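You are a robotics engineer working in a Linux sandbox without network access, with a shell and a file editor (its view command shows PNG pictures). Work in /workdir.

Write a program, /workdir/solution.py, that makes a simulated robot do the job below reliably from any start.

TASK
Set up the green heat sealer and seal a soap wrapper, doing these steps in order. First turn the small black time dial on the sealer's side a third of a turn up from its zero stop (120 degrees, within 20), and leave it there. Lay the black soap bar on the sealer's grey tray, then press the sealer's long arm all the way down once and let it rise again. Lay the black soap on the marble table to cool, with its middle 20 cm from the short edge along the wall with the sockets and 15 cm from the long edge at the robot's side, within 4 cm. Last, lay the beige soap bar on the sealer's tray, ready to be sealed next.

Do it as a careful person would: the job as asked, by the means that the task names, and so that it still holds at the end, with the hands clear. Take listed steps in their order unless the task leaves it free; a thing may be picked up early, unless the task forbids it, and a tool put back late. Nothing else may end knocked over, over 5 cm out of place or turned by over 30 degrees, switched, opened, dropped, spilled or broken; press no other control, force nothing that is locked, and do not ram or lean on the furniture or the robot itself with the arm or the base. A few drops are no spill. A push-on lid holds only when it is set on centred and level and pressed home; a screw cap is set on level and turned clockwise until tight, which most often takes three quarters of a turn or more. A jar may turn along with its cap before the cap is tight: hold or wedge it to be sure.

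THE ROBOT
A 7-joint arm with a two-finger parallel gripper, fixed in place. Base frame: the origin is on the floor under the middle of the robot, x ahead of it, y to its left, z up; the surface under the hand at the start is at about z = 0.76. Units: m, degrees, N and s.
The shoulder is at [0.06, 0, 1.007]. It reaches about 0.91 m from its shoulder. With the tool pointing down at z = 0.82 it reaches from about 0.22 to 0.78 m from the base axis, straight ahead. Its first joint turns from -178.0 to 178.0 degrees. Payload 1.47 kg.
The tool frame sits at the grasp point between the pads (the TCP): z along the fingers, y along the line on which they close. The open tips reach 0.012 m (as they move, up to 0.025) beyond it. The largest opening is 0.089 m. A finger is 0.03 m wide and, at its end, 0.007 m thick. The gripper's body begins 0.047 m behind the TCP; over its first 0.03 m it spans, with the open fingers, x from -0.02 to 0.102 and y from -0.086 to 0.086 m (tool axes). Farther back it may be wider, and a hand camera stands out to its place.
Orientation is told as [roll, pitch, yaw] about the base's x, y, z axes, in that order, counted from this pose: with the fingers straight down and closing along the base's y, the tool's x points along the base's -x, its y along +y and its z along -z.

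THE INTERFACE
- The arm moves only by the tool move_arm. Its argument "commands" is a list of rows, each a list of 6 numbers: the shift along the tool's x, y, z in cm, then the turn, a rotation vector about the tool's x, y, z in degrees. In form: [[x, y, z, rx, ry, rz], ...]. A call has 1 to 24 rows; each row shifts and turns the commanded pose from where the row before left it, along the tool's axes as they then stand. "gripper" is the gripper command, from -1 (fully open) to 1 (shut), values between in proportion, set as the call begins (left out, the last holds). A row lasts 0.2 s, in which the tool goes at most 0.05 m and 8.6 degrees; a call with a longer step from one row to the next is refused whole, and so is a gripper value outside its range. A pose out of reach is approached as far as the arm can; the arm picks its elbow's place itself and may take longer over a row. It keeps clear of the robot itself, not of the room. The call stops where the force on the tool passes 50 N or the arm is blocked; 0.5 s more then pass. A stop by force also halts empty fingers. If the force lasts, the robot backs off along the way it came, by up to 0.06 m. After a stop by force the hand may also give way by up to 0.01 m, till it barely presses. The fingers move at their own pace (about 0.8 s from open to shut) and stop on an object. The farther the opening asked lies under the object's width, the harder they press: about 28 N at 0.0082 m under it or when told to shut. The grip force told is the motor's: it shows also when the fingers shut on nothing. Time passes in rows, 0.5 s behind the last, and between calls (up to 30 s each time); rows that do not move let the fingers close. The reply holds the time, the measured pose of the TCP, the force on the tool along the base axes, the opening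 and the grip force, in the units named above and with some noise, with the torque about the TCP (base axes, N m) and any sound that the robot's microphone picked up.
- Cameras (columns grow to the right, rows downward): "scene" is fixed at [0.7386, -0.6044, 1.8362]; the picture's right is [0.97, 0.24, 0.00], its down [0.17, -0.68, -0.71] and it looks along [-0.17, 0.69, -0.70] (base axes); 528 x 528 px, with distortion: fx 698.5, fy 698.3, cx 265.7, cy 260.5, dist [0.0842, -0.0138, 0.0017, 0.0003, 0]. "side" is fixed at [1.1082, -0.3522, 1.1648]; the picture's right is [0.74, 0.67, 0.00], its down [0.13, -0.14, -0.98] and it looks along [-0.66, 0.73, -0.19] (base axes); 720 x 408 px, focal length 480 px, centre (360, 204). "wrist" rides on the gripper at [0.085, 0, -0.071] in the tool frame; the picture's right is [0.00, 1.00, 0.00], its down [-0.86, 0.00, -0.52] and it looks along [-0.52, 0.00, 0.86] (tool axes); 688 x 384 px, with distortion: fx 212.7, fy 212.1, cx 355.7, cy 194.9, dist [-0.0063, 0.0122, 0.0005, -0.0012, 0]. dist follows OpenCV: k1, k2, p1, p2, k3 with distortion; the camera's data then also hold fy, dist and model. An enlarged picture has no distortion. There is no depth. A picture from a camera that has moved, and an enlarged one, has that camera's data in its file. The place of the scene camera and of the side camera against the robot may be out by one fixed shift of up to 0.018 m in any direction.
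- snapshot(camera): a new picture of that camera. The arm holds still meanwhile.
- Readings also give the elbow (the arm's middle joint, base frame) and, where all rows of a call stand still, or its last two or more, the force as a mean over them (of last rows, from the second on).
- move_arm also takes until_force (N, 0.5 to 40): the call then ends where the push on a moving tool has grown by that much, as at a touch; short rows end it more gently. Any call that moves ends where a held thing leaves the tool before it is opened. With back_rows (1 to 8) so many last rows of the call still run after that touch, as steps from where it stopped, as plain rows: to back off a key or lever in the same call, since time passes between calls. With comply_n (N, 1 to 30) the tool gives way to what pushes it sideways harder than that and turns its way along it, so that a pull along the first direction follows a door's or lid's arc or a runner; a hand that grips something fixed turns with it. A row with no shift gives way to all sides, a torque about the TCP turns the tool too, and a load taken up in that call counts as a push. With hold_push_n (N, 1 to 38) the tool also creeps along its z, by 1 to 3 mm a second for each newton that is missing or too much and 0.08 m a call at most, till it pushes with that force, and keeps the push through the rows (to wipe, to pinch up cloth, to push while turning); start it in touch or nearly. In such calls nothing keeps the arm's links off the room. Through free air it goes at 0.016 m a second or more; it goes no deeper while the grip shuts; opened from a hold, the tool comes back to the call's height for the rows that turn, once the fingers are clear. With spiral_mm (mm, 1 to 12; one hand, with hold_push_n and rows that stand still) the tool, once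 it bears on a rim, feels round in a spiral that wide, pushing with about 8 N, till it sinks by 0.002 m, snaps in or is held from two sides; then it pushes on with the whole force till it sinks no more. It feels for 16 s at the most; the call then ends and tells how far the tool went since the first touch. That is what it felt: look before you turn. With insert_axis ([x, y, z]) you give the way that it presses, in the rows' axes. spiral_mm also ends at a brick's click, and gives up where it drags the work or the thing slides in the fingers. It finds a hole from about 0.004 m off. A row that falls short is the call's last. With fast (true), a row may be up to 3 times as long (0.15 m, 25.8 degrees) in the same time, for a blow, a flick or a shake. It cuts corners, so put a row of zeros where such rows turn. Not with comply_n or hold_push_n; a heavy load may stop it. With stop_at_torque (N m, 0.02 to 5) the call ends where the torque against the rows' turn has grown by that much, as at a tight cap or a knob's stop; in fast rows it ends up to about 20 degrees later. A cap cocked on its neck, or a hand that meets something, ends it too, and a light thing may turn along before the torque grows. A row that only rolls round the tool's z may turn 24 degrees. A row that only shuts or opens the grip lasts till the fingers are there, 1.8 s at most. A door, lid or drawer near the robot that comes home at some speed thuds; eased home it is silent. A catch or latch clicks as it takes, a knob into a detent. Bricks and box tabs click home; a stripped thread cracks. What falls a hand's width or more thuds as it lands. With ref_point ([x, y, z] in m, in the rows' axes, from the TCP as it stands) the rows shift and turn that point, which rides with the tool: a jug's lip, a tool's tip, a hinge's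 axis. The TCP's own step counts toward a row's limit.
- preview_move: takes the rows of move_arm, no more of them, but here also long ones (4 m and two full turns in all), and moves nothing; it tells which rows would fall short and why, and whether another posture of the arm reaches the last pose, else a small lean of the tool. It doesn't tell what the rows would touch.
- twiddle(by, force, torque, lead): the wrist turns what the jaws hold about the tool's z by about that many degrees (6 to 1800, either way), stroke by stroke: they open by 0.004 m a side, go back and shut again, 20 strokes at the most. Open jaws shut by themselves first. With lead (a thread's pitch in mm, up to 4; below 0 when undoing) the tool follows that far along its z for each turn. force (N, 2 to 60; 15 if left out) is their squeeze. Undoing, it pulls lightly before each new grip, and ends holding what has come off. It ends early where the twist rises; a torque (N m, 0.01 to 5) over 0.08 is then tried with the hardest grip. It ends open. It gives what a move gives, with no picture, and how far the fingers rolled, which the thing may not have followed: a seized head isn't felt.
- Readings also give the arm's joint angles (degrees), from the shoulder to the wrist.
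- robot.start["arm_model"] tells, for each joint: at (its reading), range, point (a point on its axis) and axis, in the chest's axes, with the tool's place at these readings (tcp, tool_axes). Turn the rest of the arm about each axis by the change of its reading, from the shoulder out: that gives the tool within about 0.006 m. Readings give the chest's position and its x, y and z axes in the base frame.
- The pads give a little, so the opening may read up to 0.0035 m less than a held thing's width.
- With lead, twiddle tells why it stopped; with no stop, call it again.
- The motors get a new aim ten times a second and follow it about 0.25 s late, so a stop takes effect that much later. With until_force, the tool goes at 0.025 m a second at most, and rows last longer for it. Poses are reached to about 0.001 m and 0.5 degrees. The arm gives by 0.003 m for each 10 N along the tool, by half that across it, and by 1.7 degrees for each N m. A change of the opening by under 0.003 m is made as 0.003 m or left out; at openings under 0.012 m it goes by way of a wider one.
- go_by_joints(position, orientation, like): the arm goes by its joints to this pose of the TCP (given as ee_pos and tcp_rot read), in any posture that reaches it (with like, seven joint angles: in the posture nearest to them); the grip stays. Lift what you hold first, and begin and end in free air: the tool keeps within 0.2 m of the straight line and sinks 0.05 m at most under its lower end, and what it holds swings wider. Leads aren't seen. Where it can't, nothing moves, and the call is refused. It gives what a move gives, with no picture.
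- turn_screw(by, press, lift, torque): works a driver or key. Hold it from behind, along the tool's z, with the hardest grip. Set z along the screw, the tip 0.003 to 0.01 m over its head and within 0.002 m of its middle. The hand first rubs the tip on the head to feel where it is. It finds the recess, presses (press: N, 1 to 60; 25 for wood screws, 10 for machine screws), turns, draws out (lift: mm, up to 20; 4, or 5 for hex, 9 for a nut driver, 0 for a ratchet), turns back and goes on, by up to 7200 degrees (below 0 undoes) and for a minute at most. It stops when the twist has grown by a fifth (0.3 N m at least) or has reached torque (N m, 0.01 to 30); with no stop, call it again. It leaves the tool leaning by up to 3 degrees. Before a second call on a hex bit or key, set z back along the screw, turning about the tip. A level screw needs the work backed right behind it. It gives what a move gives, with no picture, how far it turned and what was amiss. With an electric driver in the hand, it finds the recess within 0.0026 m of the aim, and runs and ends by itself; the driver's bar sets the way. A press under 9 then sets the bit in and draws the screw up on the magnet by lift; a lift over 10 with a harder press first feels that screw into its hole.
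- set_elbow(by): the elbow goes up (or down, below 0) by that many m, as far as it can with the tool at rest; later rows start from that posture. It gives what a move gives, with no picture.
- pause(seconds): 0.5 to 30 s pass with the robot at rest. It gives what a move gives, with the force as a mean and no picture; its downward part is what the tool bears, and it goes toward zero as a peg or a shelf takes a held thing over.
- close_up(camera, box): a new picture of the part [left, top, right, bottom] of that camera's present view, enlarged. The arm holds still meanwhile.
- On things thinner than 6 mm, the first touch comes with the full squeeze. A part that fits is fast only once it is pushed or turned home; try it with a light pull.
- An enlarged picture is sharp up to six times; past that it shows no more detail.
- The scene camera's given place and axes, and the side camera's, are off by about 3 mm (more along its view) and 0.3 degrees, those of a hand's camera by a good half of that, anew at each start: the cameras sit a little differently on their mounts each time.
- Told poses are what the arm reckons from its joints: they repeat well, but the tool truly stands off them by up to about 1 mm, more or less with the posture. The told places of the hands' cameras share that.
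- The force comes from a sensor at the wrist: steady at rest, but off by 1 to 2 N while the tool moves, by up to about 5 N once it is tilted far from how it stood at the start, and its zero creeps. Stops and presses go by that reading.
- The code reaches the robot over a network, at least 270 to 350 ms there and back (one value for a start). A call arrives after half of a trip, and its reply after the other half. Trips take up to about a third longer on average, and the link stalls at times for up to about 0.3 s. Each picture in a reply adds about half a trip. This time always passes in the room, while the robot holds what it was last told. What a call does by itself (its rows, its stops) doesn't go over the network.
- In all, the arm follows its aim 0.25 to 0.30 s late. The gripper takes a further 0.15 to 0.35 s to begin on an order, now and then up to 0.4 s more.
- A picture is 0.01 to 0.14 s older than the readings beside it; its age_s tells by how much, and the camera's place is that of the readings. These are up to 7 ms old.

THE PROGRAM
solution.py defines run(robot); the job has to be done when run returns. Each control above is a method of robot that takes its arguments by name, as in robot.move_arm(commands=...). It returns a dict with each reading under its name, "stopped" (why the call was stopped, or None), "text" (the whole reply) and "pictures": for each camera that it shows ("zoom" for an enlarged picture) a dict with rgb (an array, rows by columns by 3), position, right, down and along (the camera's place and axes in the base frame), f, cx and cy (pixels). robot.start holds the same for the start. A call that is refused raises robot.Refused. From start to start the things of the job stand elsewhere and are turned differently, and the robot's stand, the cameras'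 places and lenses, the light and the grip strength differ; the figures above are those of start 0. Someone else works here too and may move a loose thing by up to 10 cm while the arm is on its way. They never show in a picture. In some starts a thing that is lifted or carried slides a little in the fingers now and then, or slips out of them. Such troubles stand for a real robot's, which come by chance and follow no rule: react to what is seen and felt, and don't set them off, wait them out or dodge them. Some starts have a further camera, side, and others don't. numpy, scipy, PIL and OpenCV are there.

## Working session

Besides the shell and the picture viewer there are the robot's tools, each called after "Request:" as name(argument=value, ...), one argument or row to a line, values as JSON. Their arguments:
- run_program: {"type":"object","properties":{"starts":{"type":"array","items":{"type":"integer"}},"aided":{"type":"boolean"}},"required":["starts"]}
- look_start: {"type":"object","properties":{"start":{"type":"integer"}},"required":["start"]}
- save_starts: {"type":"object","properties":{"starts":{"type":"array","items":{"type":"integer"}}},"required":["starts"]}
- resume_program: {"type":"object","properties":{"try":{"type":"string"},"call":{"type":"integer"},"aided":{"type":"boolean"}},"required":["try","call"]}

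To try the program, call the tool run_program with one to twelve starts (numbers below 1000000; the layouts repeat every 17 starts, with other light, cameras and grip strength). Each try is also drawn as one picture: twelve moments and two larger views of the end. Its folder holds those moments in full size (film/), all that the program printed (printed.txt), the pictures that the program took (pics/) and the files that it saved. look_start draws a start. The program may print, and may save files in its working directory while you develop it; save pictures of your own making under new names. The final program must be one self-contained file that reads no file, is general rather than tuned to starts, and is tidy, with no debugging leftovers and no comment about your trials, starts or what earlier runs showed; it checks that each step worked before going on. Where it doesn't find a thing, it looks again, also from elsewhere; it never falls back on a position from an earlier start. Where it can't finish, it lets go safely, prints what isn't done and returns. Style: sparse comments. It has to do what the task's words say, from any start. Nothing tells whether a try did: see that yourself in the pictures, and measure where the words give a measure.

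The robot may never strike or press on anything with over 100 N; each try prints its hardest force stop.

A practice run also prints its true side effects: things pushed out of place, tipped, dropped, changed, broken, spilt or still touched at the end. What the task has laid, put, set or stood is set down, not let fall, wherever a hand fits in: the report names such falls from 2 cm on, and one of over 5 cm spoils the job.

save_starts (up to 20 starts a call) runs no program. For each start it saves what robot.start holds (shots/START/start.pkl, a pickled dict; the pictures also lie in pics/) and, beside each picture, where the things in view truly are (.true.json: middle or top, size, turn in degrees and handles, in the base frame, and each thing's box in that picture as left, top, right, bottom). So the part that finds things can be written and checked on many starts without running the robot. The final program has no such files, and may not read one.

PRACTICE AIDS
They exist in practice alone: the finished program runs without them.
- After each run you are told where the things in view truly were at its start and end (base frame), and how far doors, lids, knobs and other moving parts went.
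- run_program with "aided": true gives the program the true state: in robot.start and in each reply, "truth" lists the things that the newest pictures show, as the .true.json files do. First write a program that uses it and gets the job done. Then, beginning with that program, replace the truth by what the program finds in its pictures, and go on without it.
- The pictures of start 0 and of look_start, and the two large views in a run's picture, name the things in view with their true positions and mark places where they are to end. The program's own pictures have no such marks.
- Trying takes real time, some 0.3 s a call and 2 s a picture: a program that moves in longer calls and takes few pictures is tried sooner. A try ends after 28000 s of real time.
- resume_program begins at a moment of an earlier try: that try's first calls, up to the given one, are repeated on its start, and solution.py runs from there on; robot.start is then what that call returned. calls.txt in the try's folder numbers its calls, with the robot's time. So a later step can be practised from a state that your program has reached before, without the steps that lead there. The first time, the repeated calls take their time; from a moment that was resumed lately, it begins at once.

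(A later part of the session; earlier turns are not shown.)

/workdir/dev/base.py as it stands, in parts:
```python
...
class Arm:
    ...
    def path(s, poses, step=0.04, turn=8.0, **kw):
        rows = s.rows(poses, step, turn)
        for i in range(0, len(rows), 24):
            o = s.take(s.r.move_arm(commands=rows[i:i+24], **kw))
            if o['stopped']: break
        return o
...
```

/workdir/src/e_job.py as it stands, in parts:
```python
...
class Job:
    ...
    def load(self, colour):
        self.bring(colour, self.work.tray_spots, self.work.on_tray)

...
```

Request:
run_program(
  starts=[4200,4201,4202,4203,4204,4205,4206,4207,4208,4209,4210,4211],
)

```text
start 4200: the program ran to its end; ended at 233 s after 115 calls; force stops 0; side effects: none; picture: runs/023_start4200/film.png
truly, at the start (base frame, m): sealer time dial middle [0.62, 0.292, 0.79], turned to 0.0 degrees (shut 0.0, open 240.0); soap bar middle [0.554, 0.074, 0.772], turned -6.0 degrees; sealer tray top [0.755, 0.271, 0.818], turned 0.0 degrees; sealer arm middle [0.743, 0.34, 0.912], turned to 22.0 degrees (shut 22.0, open 0.0); marble table top [0.8, -0.515, 0.76], turned -90.0 degrees; soap bar middle [0.495, 0.24, 0.772], turned -35.0 degrees
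truly, at the end (base frame, m): sealer time dial middle [0.62, 0.292, 0.79], turned to 120.9 degrees (shut 0.0, open 240.0); soap bar middle [0.36, 0.252, 0.772], turned 120.0 degrees; sealer tray top [0.755, 0.271, 0.818], turned 0.0 degrees; sealer arm middle [0.743, 0.34, 0.912], turned to 22.0 degrees (shut 22.0, open 0.0); marble table top [0.8, -0.515, 0.76], turned -90.0 degrees; soap bar middle [0.752, 0.235, 0.83], turned 30.0 degrees; heat sealer plug middle [0.515, 0.458, 0.93], turned 0.0 degrees; zip pouch middle [0.715, 0.075, 0.776], turned -86.0 degrees; heat sealer middle [0.725, 0.262, 0.81], turned 0.0 degrees; heat sealer cord middle [0.523, 0.422, 0.804]
truly, parts that move: sealer time dial turns from 0 (shut) to 240 (open) degrees: 0 at the start, 0 to 120.9 on the way, 120.9 at the end; sealer arm turns from 22 (shut) to 0 (open) degrees: 22 at the start, -0 to 22 on the way, 22 at the end; parcel scale tare button slides from 0 (shut) to 2 (open) mm: -0 at the start, -0 to -0 on the way, -0 at the end
Done: the dial is set, the black soap is sealed and cooling, the beige soap is on the tray.

start 4201: the program ran to its end; ended at 230 s after 108 calls; force stops 0; side effects: none; picture: runs/023_start4201/film.png
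truly, at the start (base frame, m): sealer time dial middle [0.62, 0.292, 0.79], turned to 0.0 degrees (shut 0.0, open 240.0); soap bar middle [0.317, -0.046, 0.772], turned -158.0 degrees; sealer tray top [0.755, 0.271, 0.818], turned 0.0 degrees; sealer arm middle [0.743, 0.34, 0.912], turned to 22.0 degrees (shut 22.0, open 0.0); soap bar middle [0.426, 0.38, 0.772], turned -138.0 degrees
truly, at the end (base frame, m): sealer time dial middle [0.62, 0.292, 0.79], turned to 120.4 degrees (shut 0.0, open 240.0); soap bar middle [0.365, 0.248, 0.772], turned 120.0 degrees; sealer tray top [0.755, 0.271, 0.818], turned 0.0 degrees; sealer arm middle [0.743, 0.34, 0.912], turned to 22.0 degrees (shut 22.0, open 0.0); marble table top [0.8, -0.515, 0.76], turned -90.0 degrees; soap bar middle [0.752, 0.241, 0.83], turned -151.0 degrees; heat sealer plug middle [0.515, 0.458, 0.93], turned 0.0 degrees; zip pouch middle [0.715, 0.075, 0.776], turned -86.0 degrees; heat sealer middle [0.725, 0.262, 0.81], turned 0.0 degrees; heat sealer cord middle [0.523, 0.422, 0.804]
truly, parts that move: sealer time dial turns from 0 (shut) to 240 (open) degrees: 0 at the start, 0 to 120.4 on the way, 120.4 at the end; sealer arm turns from 22 (shut) to 0 (open) degrees: 22 at the start, -0 to 22 on the way, 22 at the end; parcel scale tare button slides from 0 (shut) to 2 (open) mm: -0 at the start, -0 to -0 on the way, -0 at the end; printer power key slides from 0 (shut) to 2 (open) mm: -0 at the start, -0 to -0 on the way, -0 at the end; printer lid turns from 0 (shut) to 100 (open) degrees: -0 at the start, -0 to -0 on the way, -0 at the end
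Done: the dial is set, the black soap is sealed and cooling, the beige soap is on the tray.

start 4202: the program ran to its end; ended at 233 s after 115 calls; force stops 0; side effects: none; picture: runs/023_start4202/film.png
truly, at the start (base frame, m): sealer time dial middle [0.62, 0.293, 0.79], turned to 0.0 degrees (shut 0.0, open 240.0); soap bar middle [0.387, -0.116, 0.772], turned 103.0 degrees; sealer tray top [0.755, 0.271, 0.818], turned 0.0 degrees; sealer arm middle [0.743, 0.34, 0.912], turned to 22.0 degrees (shut 22.0, open 0.0); marble table top [0.8, -0.515, 0.76], turned -90.0 degrees; soap bar middle [0.468, 0.353, 0.772], turned 113.0 degrees; heat sealer plug middle [0.515, 0.458, 0.93], turned 0.0 degrees
truly, at the end (base frame, m): sealer time dial middle [0.62, 0.293, 0.79], turned to 120.3 degrees (shut 0.0, open 240.0); soap bar middle [0.368, 0.246, 0.772], turned 120.0 degrees; sealer tray top [0.755, 0.271, 0.818], turned 0.0 degrees; sealer arm middle [0.743, 0.34, 0.912], turned to 22.0 degrees (shut 22.0, open 0.0); marble table top [0.8, -0.515, 0.76], turned -90.0 degrees; soap bar middle [0.75, 0.235, 0.83], turned 30.0 degrees; heat sealer plug middle [0.515, 0.458, 0.93], turned 0.0 degrees; zip pouch middle [0.715, 0.075, 0.776], turned -86.0 degrees; heat sealer middle [0.725, 0.262, 0.81], turned 0.0 degrees; heat sealer cord middle [0.523, 0.422, 0.804]
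truly, parts that move: sealer time dial turns from 0 (shut) to 240 (open) degrees: 0 at the start, 0 to 120.3 on the way, 120.3 at the end; sealer arm turns from 22 (shut) to 0 (open) degrees: 22 at the start, -0 to 22 on the way, 22 at the end; parcel scale tare button slides from 0 (shut) to 2 (open) mm: -0 at the start, -0 to -0 on the way, -0 at the end; printer power key slides from 0 (shut) to 2 (open) mm: -0 at the start, -0 to -0 on the way, -0 at the end; printer lid turns from 0 (shut) to 100 (open) degrees: -0 at the start, -0 to -0 on the way, -0 at the end
Done: the dial is set, the black soap is sealed and cooling, the beige soap is on the tray.

start 4203: the program ran to its end; ended at 235 s after 115 calls; force stops 0; side effects: none; picture: runs/023_start4203/film.png
truly, at the start (base frame, m): sealer time dial middle [0.62, 0.292, 0.79], turned to 0.0 degrees (shut 0.0, open 240.0); soap bar middle [0.411, 0.121, 0.772], turned 109.0 degrees; sealer tray top [0.755, 0.271, 0.818], turned 0.0 degrees; sealer arm middle [0.743, 0.34, 0.912], turned to 22.0 degrees (shut 22.0, open 0.0); marble table top [0.8, -0.515, 0.76], turned -90.0 degrees; soap bar middle [0.327, 0.107, 0.772], turned -87.0 degrees
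truly, at the end (base frame, m): sealer time dial middle [0.62, 0.292, 0.79], turned to 120.5 degrees (shut 0.0, open 240.0); soap bar middle [0.365, 0.25, 0.772], turned 120.0 degrees; sealer tray top [0.755, 0.271, 0.818], turned 0.0 degrees; sealer arm middle [0.743, 0.34, 0.912], turned to 22.0 degrees (shut 22.0, open 0.0); marble table top [0.8, -0.515, 0.76], turned -90.0 degrees; soap bar middle [0.753, 0.232, 0.83], turned -150.0 degrees; heat sealer plug middle [0.515, 0.458, 0.93], turned 0.0 degrees; zip pouch middle [0.715, 0.075, 0.776], turned -86.0 degrees; heat sealer middle [0.725, 0.262, 0.81], turned 0.0 degrees; heat sealer cord middle [0.523, 0.422, 0.804]
truly, parts that move: sealer time dial turns from 0 (shut) to 240 (open) degrees: 0 at the start, 0 to 120.5 on the way, 120.5 at the end; sealer arm turns from 22 (shut) to 0 (open) degrees: 22 at the start, -0 to 22 on the way, 22 at the end; parcel scale tare button slides from 0 (shut) to 2 (open) mm: -0 at the start, -0 to -0 on the way, -0 at the end; printer power key slides from 0 (shut) to 2 (open) mm: -0 at the start, -0 to -0 on the way, -0 at the end; printer lid turns from 0 (shut) to 100 (open) degrees: -0 at the start, -0 to -0 on the way, -0 at the end
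Done: the dial is set, the black soap is sealed and cooling, the beige soap is on the tray.

start 4204: the program ran to its end; ended at 228 s after 107 calls; force stops 0; side effects: none; picture: runs/023_start4204/film.png
truly, at the start (base frame, m): sealer time dial middle [0.62, 0.293, 0.79], turned to 0.0 degrees (shut 0.0, open 240.0); soap bar middle [0.385, -0.092, 0.772], turned 1.0 degrees; sealer tray top [0.755, 0.271, 0.818], turned 0.0 degrees; sealer arm middle [0.743, 0.34, 0.912], turned to 22.0 degrees (shut 22.0, open 0.0); marble table top [0.8, -0.515, 0.76], turned -90.0 degrees; soap bar middle [0.48, 0.018, 0.772], turned -177.0 degrees; heat sealer plug middle [0.515, 0.458, 0.93], turned 0.0 degrees
truly, at the end (base frame, m): sealer time dial middle [0.62, 0.293, 0.79], turned to 120.7 degrees (shut 0.0, open 240.0); soap bar middle [0.364, 0.254, 0.772], turned 120.0 degrees; sealer tray top [0.755, 0.271, 0.818], turned 0.0 degrees; sealer arm middle [0.743, 0.34, 0.912], turned to 22.0 degrees (shut 22.0, open 0.0); marble table top [0.8, -0.515, 0.76], turned -90.0 degrees; soap bar middle [0.742, 0.231, 0.83], turned -150.0 degrees; heat sealer plug middle [0.515, 0.458, 0.93], turned 0.0 degrees; zip pouch middle [0.715, 0.075, 0.776], turned -86.0 degrees; heat sealer middle [0.725, 0.262, 0.81], turned 0.0 degrees; heat sealer cord middle [0.523, 0.422, 0.804]
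truly, parts that move: sealer time dial turns from 0 (shut) to 240 (open) degrees: 0 at the start, 0 to 120.7 on the way, 120.7 at the end; sealer arm turns from 22 (shut) to 0 (open) degrees: 22 at the start, -0 to 22 on the way, 22 at the end; parcel scale tare button slides from 0 (shut) to 2 (open) mm: -0 at the start, -0 to -0 on the way, -0 at the end; printer power key slides from 0 (shut) to 2 (open) mm: -0 at the start, -0 to -0 on the way, -0 at the end; printer lid turns from 0 (shut) to 100 (open) degrees: -0 at the start, -0 to -0 on the way, -0 at the end
Done: the dial is set, the black soap is sealed and cooling, the beige soap is on the tray.

start 4205: the program ran to its end; ended at 243 s after 111 calls; force stops 0; side effects: none; picture: runs/023_start4205/film.png
truly, at the start (base frame, m): sealer time dial middle [0.62, 0.292, 0.79], turned to 0.0 degrees (shut 0.0, open 240.0); soap bar middle [0.388, 0.21, 0.772], turned -88.0 degrees; sealer tray top [0.755, 0.271, 0.818], turned 0.0 degrees; sealer arm middle [0.743, 0.34, 0.912], turned to 22.0 degrees (shut 22.0, open 0.0); marble table top [0.8, -0.515, 0.76], turned -90.0 degrees; soap bar middle [0.488, -0.014, 0.772], turned -85.0 degrees
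truly, at the end (base frame, m): sealer time dial middle [0.62, 0.292, 0.79], turned to 117.0 degrees (shut 0.0, open 240.0); soap bar middle [0.363, 0.252, 0.772], turned -60.0 degrees; sealer tray top [0.755, 0.271, 0.818], turned 0.0 degrees; sealer arm middle [0.743, 0.34, 0.912], turned to 22.0 degrees (shut 22.0, open 0.0); marble table top [0.8, -0.515, 0.76], turned -90.0 degrees; soap bar middle [0.753, 0.23, 0.83], turned 30.0 degrees; heat sealer plug middle [0.515, 0.458, 0.93], turned 0.0 degrees; zip pouch middle [0.715, 0.075, 0.776], turned -86.0 degrees; heat sealer middle [0.725, 0.262, 0.81], turned 0.0 degrees; heat sealer cord middle [0.523, 0.422, 0.804]
truly, parts that move: sealer time dial turns from 0 (shut) to 240 (open) degrees: 0 at the start, 0 to 117 on the way, 117 at the end; sealer arm turns from 22 (shut) to 0 (open) degrees: 22 at the start, -0 to 22 on the way, 22 at the end; parcel scale tare button slides from 0 (shut) to 2 (open) mm: -0 at the start, -0 to -0 on the way, -0 at the end; printer power key slides from 0 (shut) to 2 (open) mm: -0 at the start, -0 to -0 on the way, -0 at the end; printer lid turns from 0 (shut) to 100 (open) degrees: -0 at the start, -0 to -0 on the way, -0 at the end
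Done: the dial is set, the black soap is sealed and cooling, the beige soap is on the tray.

start 4206: the program ran to its end; ended at 230 s after 110 calls; force stops 0; side effects: none; picture: runs/023_start4206/film.png
truly, at the start (base frame, m): sealer time dial middle [0.67, 0.242, 0.79], turned to 0.0 degrees (shut 0.0, open 240.0); soap bar middle [0.416, 0.084, 0.772], turned 137.0 degrees; sealer tray top [0.805, 0.221, 0.818], turned 0.0 degrees; sealer arm middle [0.793, 0.29, 0.912], turned to 22.0 degrees (shut 22.0, open 0.0); marble table top [0.85, -0.565, 0.76], turned -90.0 degrees; soap bar middle [0.54, 0.178, 0.772], turned -129.0 degrees
truly, at the end (base frame, m): sealer time dial middle [0.67, 0.242, 0.79], turned to 118.2 degrees (shut 0.0, open 240.0); soap bar middle [0.42, 0.2, 0.772], turned 105.0 degrees; sealer tray top [0.805, 0.221, 0.818], turned 0.0 degrees; sealer arm middle [0.793, 0.29, 0.912], turned to 22.0 degrees (shut 22.0, open 0.0); marble table top [0.85, -0.565, 0.76], turned -90.0 degrees; soap bar middle [0.794, 0.185, 0.83], turned -150.0 degrees; heat sealer plug middle [0.565, 0.408, 0.93], turned 0.0 degrees; zip pouch middle [0.765, 0.025, 0.776], turned -86.0 degrees; heat sealer middle [0.775, 0.212, 0.81], turned 0.0 degrees; heat sealer cord middle [0.573, 0.372, 0.804]
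truly, parts that move: sealer time dial turns from 0 (shut) to 240 (open) degrees: 0 at the start, 0 to 118.2 on the way, 118.2 at the end; sealer arm turns from 22 (shut) to 0 (open) degrees: 22 at the start, -0 to 22 on the way, 22 at the end; parcel scale tare button slides from 0 (shut) to 2 (open) mm: -0 at the start, -0 to -0 on the way, -0 at the end; printer power key slides from 0 (shut) to 2 (open) mm: -0 at the start, -0 to -0 on the way, -0 at the end; printer lid turns from 0 (shut) to 100 (open) degrees: -0 at the start, -0 to -0 on the way, -0 at the end
Done: the dial is set, the black soap is sealed and cooling, the beige soap is on the tray.

start 4207: the program ran to its end; ended at 253 s after 115 calls; force stops 0; side effects: none; picture: runs/023_start4207/film.png
truly, at the start (base frame, m): sealer time dial middle [0.67, 0.242, 0.79], turned to 0.0 degrees (shut 0.0, open 240.0); soap bar middle [0.396, 0.109, 0.772], turned 159.0 degrees; sealer tray top [0.805, 0.221, 0.818], turned 0.0 degrees; sealer arm middle [0.793, 0.29, 0.912], turned to 22.0 degrees (shut 22.0, open 0.0); soap bar middle [0.459, -0.089, 0.772], turned -83.0 degrees; zip pouch middle [0.65, -0.13, 0.776], turned -8.0 degrees
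truly, at the end (base frame, m): sealer time dial middle [0.67, 0.242, 0.79], turned to 113.6 degrees (shut 0.0, open 240.0); soap bar middle [0.422, 0.196, 0.772], turned 105.0 degrees; sealer tray top [0.805, 0.221, 0.818], turned 0.0 degrees; sealer arm middle [0.793, 0.29, 0.912], turned to 22.0 degrees (shut 22.0, open 0.0); marble table top [0.85, -0.565, 0.76], turned -90.0 degrees; soap bar middle [0.803, 0.191, 0.83], turned 30.0 degrees; heat sealer plug middle [0.565, 0.408, 0.93], turned 0.0 degrees; zip pouch middle [0.765, 0.025, 0.776], turned -86.0 degrees; heat sealer middle [0.775, 0.212, 0.81], turned 0.0 degrees; heat sealer cord middle [0.573, 0.372, 0.804]
truly, parts that move: sealer time dial turns from 0 (shut) to 240 (open) degrees: 0 at the start, 0 to 113.6 on the way, 113.6 at the end; sealer arm turns from 22 (shut) to 0 (open) degrees: 22 at the start, -0 to 22 on the way, 22 at the end; parcel scale tare button slides from 0 (shut) to 2 (open) mm: -0 at the start, -0 to -0 on the way, -0 at the end
Done: the dial is set, the black soap is sealed and cooling, the beige soap is on the tray.

start 4208: the program ran to its end; ended at 286 s after 137 calls; force stops 0; side effects: none; picture: runs/023_start4208/film.png
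truly, at the start (base frame, m): sealer time dial middle [0.62, 0.292, 0.79], turned to 0.0 degrees (shut 0.0, open 240.0); soap bar middle [0.453, 0.036, 0.772], turned 156.0 degrees; sealer tray top [0.755, 0.271, 0.818], turned 0.0 degrees; sealer arm middle [0.743, 0.34, 0.912], turned to 22.0 degrees (shut 22.0, open 0.0); marble table top [0.8, -0.515, 0.76], turned -90.0 degrees; soap bar middle [0.33, 0.132, 0.772], turned 62.0 degrees
truly, at the end (base frame, m): sealer time dial middle [0.62, 0.292, 0.79], turned to 121.4 degrees (shut 0.0, open 240.0); soap bar middle [0.368, 0.246, 0.772], turned 120.0 degrees; sealer tray top [0.755, 0.271, 0.818], turned 0.0 degrees; sealer arm middle [0.743, 0.34, 0.912], turned to 22.0 degrees (shut 22.0, open 0.0); marble table top [0.8, -0.515, 0.76], turned -90.0 degrees; soap bar middle [0.754, 0.241, 0.83], turned 30.0 degrees; heat sealer plug middle [0.515, 0.458, 0.93], turned 0.0 degrees; zip pouch middle [0.715, 0.075, 0.776], turned -86.0 degrees; heat sealer middle [0.725, 0.262, 0.81], turned 0.0 degrees; heat sealer cord middle [0.523, 0.422, 0.804]
truly, parts that move: sealer time dial turns from 0 (shut) to 240 (open) degrees: 0 at the start, 0 to 121.4 on the way, 121.4 at the end; sealer arm turns from 22 (shut) to 0 (open) degrees: 22 at the start, -0 to 22 on the way, 22 at the end; parcel scale tare button slides from 0 (shut) to 2 (open) mm: -0 at the start, -0 to -0 on the way, -0 at the end; printer power key slides from 0 (shut) to 2 (open) mm: -0 at the start, -0 to -0 on the way, -0 at the end; printer lid turns from 0 (shut) to 100 (open) degrees: -0 at the start, -0 to -0 on the way, -0 at the end
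Done: the dial is set, the black soap is sealed and cooling, the beige soap is on the tray.

start 4209: the program ran to its end; ended at 225 s after 105 calls; force stops 0; side effects: none; picture: runs/023_start4209/film.png
truly, at the start (base frame, m): sealer time dial middle [0.62, 0.192, 0.79], turned to 0.0 degrees (shut 0.0, open 240.0); soap bar middle [0.414, -0.138, 0.772], turned -117.0 degrees; sealer tray top [0.755, 0.171, 0.818], turned 0.0 degrees; sealer arm middle [0.743, 0.24, 0.912], turned to 22.0 degrees (shut 22.0, open 0.0); marble table top [0.8, -0.615, 0.76], turned -90.0 degrees; soap bar middle [0.316, 0.008, 0.772], turned 122.0 degrees
truly, at the end (base frame, m): sealer time dial middle [0.62, 0.192, 0.79], turned to 114.1 degrees (shut 0.0, open 240.0); soap bar middle [0.365, 0.146, 0.772], turned -75.0 degrees; sealer tray top [0.755, 0.171, 0.818], turned 0.0 degrees; sealer arm middle [0.743, 0.24, 0.912], turned to 22.0 degrees (shut 22.0, open 0.0); marble table top [0.8, -0.615, 0.76], turned -90.0 degrees; soap bar middle [0.74, 0.143, 0.83], turned 90.0 degrees; heat sealer plug middle [0.515, 0.358, 0.93], turned 0.0 degrees; zip pouch middle [0.715, -0.025, 0.776], turned -86.0 degrees; heat sealer middle [0.725, 0.162, 0.81], turned 0.0 degrees; heat sealer cord middle [0.523, 0.322, 0.804]
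truly, parts that move: sealer time dial turns from 0 (shut) to 240 (open) degrees: 0 at the start, 0 to 114.2 on the way, 114.1 at the end; sealer arm turns from 22 (shut) to 0 (open) degrees: 22 at the start, -0 to 22 on the way, 22 at the end; parcel scale tare button slides from 0 (shut) to 2 (open) mm: -0 at the start, -0 to -0 on the way, -0 at the end; printer lid turns from 0 (shut) to 100 (open) degrees: -0 at the start, -0 to -0 on the way, -0 at the end
Done: the dial is set, the black soap is sealed and cooling, the beige soap is on the tray.

start 4210: the program ran to its end; ended at 294 s after 147 calls; force stops 0; side effects: none; picture: runs/023_start4210/film.png
truly, at the start (base frame, m): sealer time dial middle [0.67, 0.242, 0.79], turned to 0.0 degrees (shut 0.0, open 240.0); soap bar middle [0.549, 0.014, 0.772], turned 1.0 degrees; sealer tray top [0.805, 0.221, 0.818], turned 0.0 degrees; sealer arm middle [0.793, 0.29, 0.912], turned to 22.0 degrees (shut 22.0, open 0.0); marble table top [0.85, -0.565, 0.76], turned -90.0 degrees; soap bar middle [0.552, 0.193, 0.772], turned 72.0 degrees; heat sealer plug middle [0.565, 0.408, 0.93], turned 0.0 degrees
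truly, at the end (base frame, m): sealer time dial middle [0.67, 0.242, 0.79], turned to 120.2 degrees (shut 0.0, open 240.0); soap bar middle [0.423, 0.196, 0.772], turned 15.0 degrees; sealer tray top [0.805, 0.221, 0.818], turned 0.0 degrees; sealer arm middle [0.793, 0.29, 0.912], turned to 22.0 degrees (shut 22.0, open 0.0); marble table top [0.85, -0.565, 0.76], turned -90.0 degrees; soap bar middle [0.793, 0.187, 0.83], turned 30.0 degrees; heat sealer plug middle [0.565, 0.408, 0.93], turned 0.0 degrees; zip pouch middle [0.765, 0.025, 0.776], turned -86.0 degrees; heat sealer middle [0.775, 0.212, 0.81], turned 0.0 degrees; heat sealer cord middle [0.573, 0.372, 0.804]
truly, parts that move: sealer time dial turns from 0 (shut) to 240 (open) degrees: 0 at the start, 0 to 120.2 on the way, 120.2 at the end; sealer arm turns from 22 (shut) to 0 (open) degrees: 22 at the start, -0 to 22 on the way, 22 at the end; parcel scale tare button slides from 0 (shut) to 2 (open) mm: -0 at the start, -0 to -0 on the way, -0 at the end; printer power key slides from 0 (shut) to 2 (open) mm: -0 at the start, -0 to -0 on the way, -0 at the end; printer lid turns from 0 (shut) to 100 (open) degrees: -0 at the start, -0 to -0 on the way, -0 at the end
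Done: the dial is set, the black soap is sealed and cooling, the beige soap is on the tray.

start 4211: the program ran to its end; ended at 251 s after 124 calls; force stops 0; side effects: none; picture: runs/023_start4211/film.png
truly, at the start (base frame, m): sealer time dial middle [0.62, 0.242, 0.79], turned to 0.0 degrees (shut 0.0, open 240.0); soap bar middle [0.276, 0.052, 0.772], turned -170.0 degrees; sealer tray top [0.755, 0.221, 0.818], turned 0.0 degrees; sealer arm middle [0.743, 0.29, 0.912], turned to 22.0 degrees (shut 22.0, open 0.0); soap bar middle [0.472, 0.043, 0.772], turned 2.0 degrees
truly, at the end (base frame, m): sealer time dial middle [0.62, 0.242, 0.79], turned to 115.4 degrees (shut 0.0, open 240.0); soap bar middle [0.364, 0.201, 0.772], turned 120.0 degrees; sealer tray top [0.755, 0.221, 0.818], turned 0.0 degrees; sealer arm middle [0.743, 0.29, 0.912], turned to 22.0 degrees (shut 22.0, open 0.0); marble table top [0.8, -0.565, 0.76], turned -90.0 degrees; soap bar middle [0.751, 0.177, 0.83], turned 30.0 degrees; heat sealer plug middle [0.515, 0.408, 0.93], turned 0.0 degrees; zip pouch middle [0.715, 0.025, 0.776], turned -86.0 degrees; heat sealer middle [0.725, 0.212, 0.81], turned 0.0 degrees; heat sealer cord middle [0.523, 0.372, 0.804]
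truly, parts that move: sealer time dial turns from 0 (shut) to 240 (open) degrees: 0 at the start, 0 to 115.4 on the way, 115.4 at the end; sealer arm turns from 22 (shut) to 0 (open) degrees: 22 at the start, -0 to 22 on the way, 22 at the end; parcel scale tare button slides from 0 (shut) to 2 (open) mm: -0 at the start, -0 to -0 on the way, -0 at the end; printer power key slides from 0 (shut) to 2 (open) mm: -0 at the start, -0 to -0 on the way, -0 at the end; printer lid turns from 0 (shut) to 100 (open) degrees: -0 at the start, -0 to -0 on the way, -0 at the end
Done: the dial is set, the black soap is sealed and cooling, the beige soap is on the tray.
```

```bash
cd /workdir && python dev/clean_brief.py 023
```

```text
4200 zooms 3 grip(0.49,0.04) SET(0.74,0.23,0.88) grip(0.74,0.23) SET(0.36,0.25,0.82) grip(0.49,0.24) SET(0.75,0.23,0.88)
4201 zooms 3 grip(0.32,-0.04) SET(0.75,0.23,0.88) grip(0.75,0.23) SET(0.37,0.24,0.82) grip(0.41,0.37) SET(0.74,0.23,0.88)
4202 zooms 3 grip(0.39,-0.12) SET(0.75,0.24,0.88) grip(0.73,0.21) SET(0.37,0.24,0.82) grip(0.47,0.35) SET(0.75,0.24,0.88)
4203 zooms 3 grip(0.41,0.12) SET(0.75,0.24,0.88) grip(0.76,0.25) SET(0.37,0.24,0.82) grip(0.33,0.10) SET(0.75,0.23,0.88)
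4204 zooms 3 grip(0.38,-0.09) SET(0.74,0.23,0.88) grip(0.74,0.23) SET(0.37,0.25,0.82) grip(0.48,0.02) SET(0.74,0.23,0.88)
4205 zooms 3 grip(0.39,0.21) SET(0.75,0.23,0.88) grip(0.75,0.23) SET(0.37,0.25,0.82) grip(0.49,-0.01) SET(0.75,0.23,0.88)
4206 zooms 3 grip(0.42,0.08) SET(0.80,0.19,0.88) grip(0.80,0.19) SET(0.42,0.20,0.82) grip(0.54,0.18) SET(0.79,0.18,0.88)
4207 zooms 3 grip(0.40,0.11) SET(0.80,0.19,0.88) grip(0.80,0.19) SET(0.42,0.19,0.82) grip(0.46,-0.08) SET(0.80,0.19,0.88)
4208 zooms 3 grip(0.46,0.04) SET(0.75,0.23,0.88) grip(0.75,0.23) SET(0.37,0.24,0.82) grip(0.33,0.14) grip(0.36,0.14) grip(0.39,0.14) SET(0.74,0.23,0.88)
4209 zooms 3 grip(0.41,-0.14) SET(0.74,0.14,0.88) grip(0.74,0.14) SET(0.37,0.14,0.83) grip(0.32,0.00) SET(0.74,0.14,0.88)
4210 zooms 3 grip(0.51,0.08) grip(0.51,0.09) grip(0.54,0.10) SET(0.79,0.18,0.87) grip(0.80,0.18) SET(0.42,0.19,0.82) grip(0.55,0.19) SET(0.79,0.18,0.88)
4211 zooms 3 grip(0.28,0.05) SET(0.75,0.18,0.88) grip(0.75,0.17) SET(0.36,0.19,0.82) grip(0.38,0.20) SET(0.36,0.20,0.82) grip(0.47,0.04) SET(0.75,0.18,0.88)
```

View /workdir/dev/m1.png

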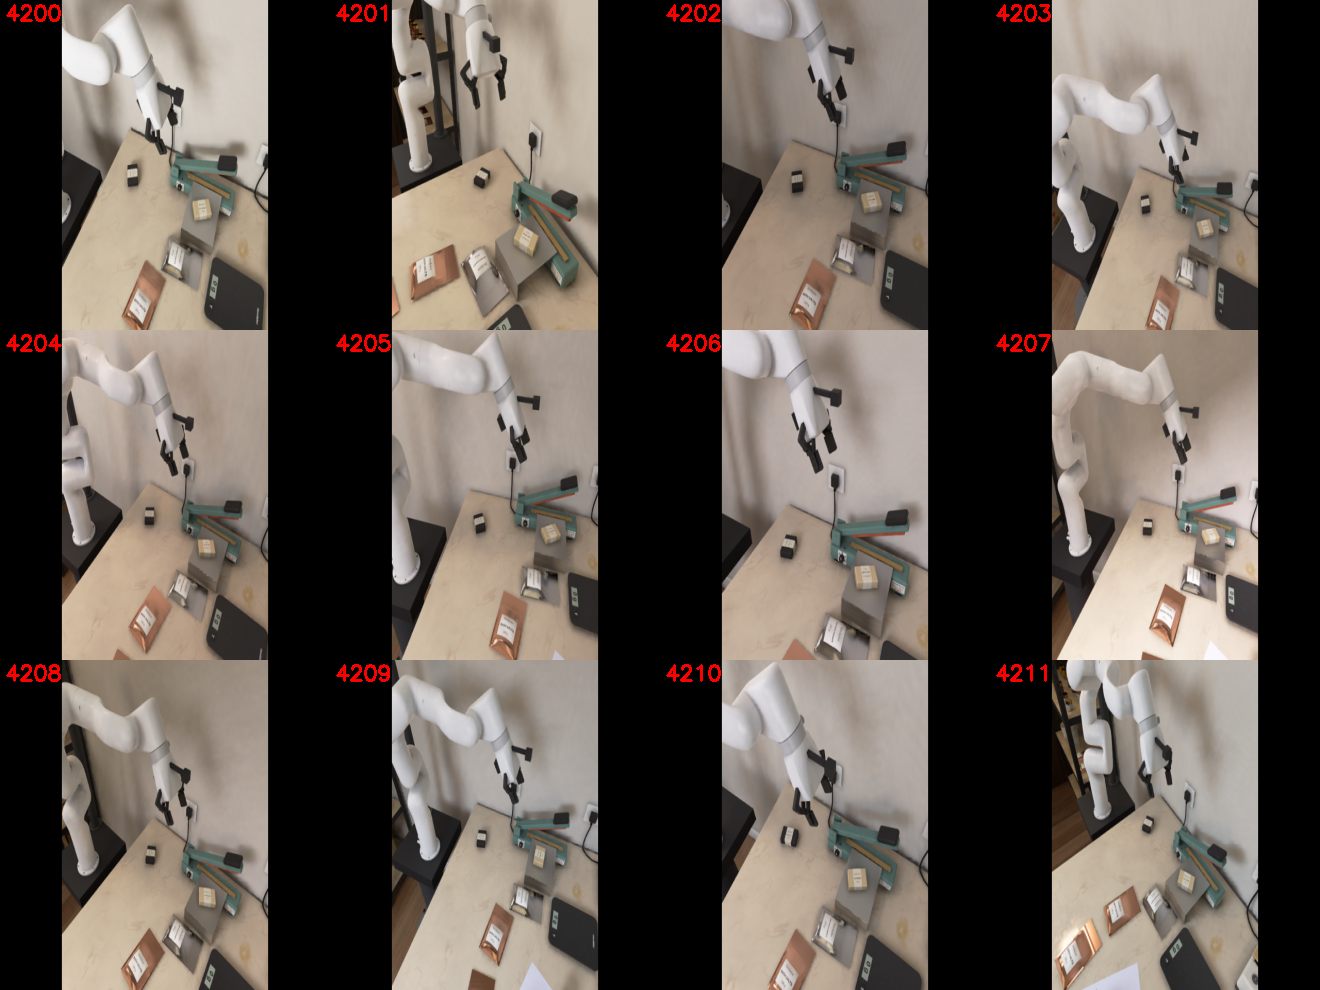

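```bash
cd /workdir && python - <<'EOF'
import sys,glob,json,os,numpy as np,cv2
rows=[]
for run,skip,n in (('023_start4208',2,4),('023_start4210',0,4),('023_start4211',1,4)):
    d='runs/'+run; calls=[l.split() for l in open(d+'/calls.txt')]; names=[c[3] for c in calls]
    sh=[i for i,x in enumerate(names) if x in('snapshot','close_up')]
    fs=sorted(f for f in glob.glob(d+'/pics/*.json') if not os.path.basename(f).startswith('000_'))
    G=[]
    for j,(i,f) in enumerate(zip(sh,fs)):
        if names[i]!='snapshot' or names[i+1:i+2] in(['close_up'],['pause']): continue
        c=json.load(open(f)); dn,al=np.array(c['down']),np.array(c['along']); p=np.array(c['position'])-0.085*(-0.856*dn-0.517*al)+0.071*(-0.517*dn+0.856*al)
        if p[2]<0.805 or (0.835<p[2]<0.86 and p[0]>0.72): G.append(j)
    js=[G[skip],G[skip]+1,G[skip+1],G[skip+1]+1] if run[-1]!='1' else [G[skip],G[skip]+1,G[skip]+2,G[skip+1]]
    print(run,[(calls[sh[j]][0]) for j in js],' '.join('%s:%s'%(c[0],c[3][:2]) for c in calls[sh[js[0]]:sh[js[2]]+1]))
    row=[]
    for j in js:
        im=cv2.resize(cv2.imread(fs[j][:-4]+'png'),(310,173),interpolation=cv2.INTER_AREA); cv2.putText(im,run[-4:]+' #'+calls[sh[j]][0],(3,15),0,0.5,(0,0,255),2); row.append(im)
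    rows.append(np.hstack(row))
cv2.imwrite('dev/m1.png',np.vstack(rows))
EOF
```

```text
023_start4208 ['92', '99', '108', '115'] 92:sn 93:mo 94:mo 95:mo 96:mo 97:mo 98:mo 99:sn 100:mo 101:go 102:mo 103:sn 104:mo 105:sn 106:mo 107:mo 108:sn
023_start4210 ['48', '54', '61', '68'] 48:sn 49:mo 50:mo 51:mo 52:mo 53:mo 54:sn 55:mo 56:sn 57:mo 58:sn 59:mo 60:mo 61:sn
023_start4211 ['74', '78', '84', '91'] 74:sn 75:mo 76:mo 77:mo 78:sn 79:pa 80:mo 81:mo 82:mo 83:mo 84:sn
```

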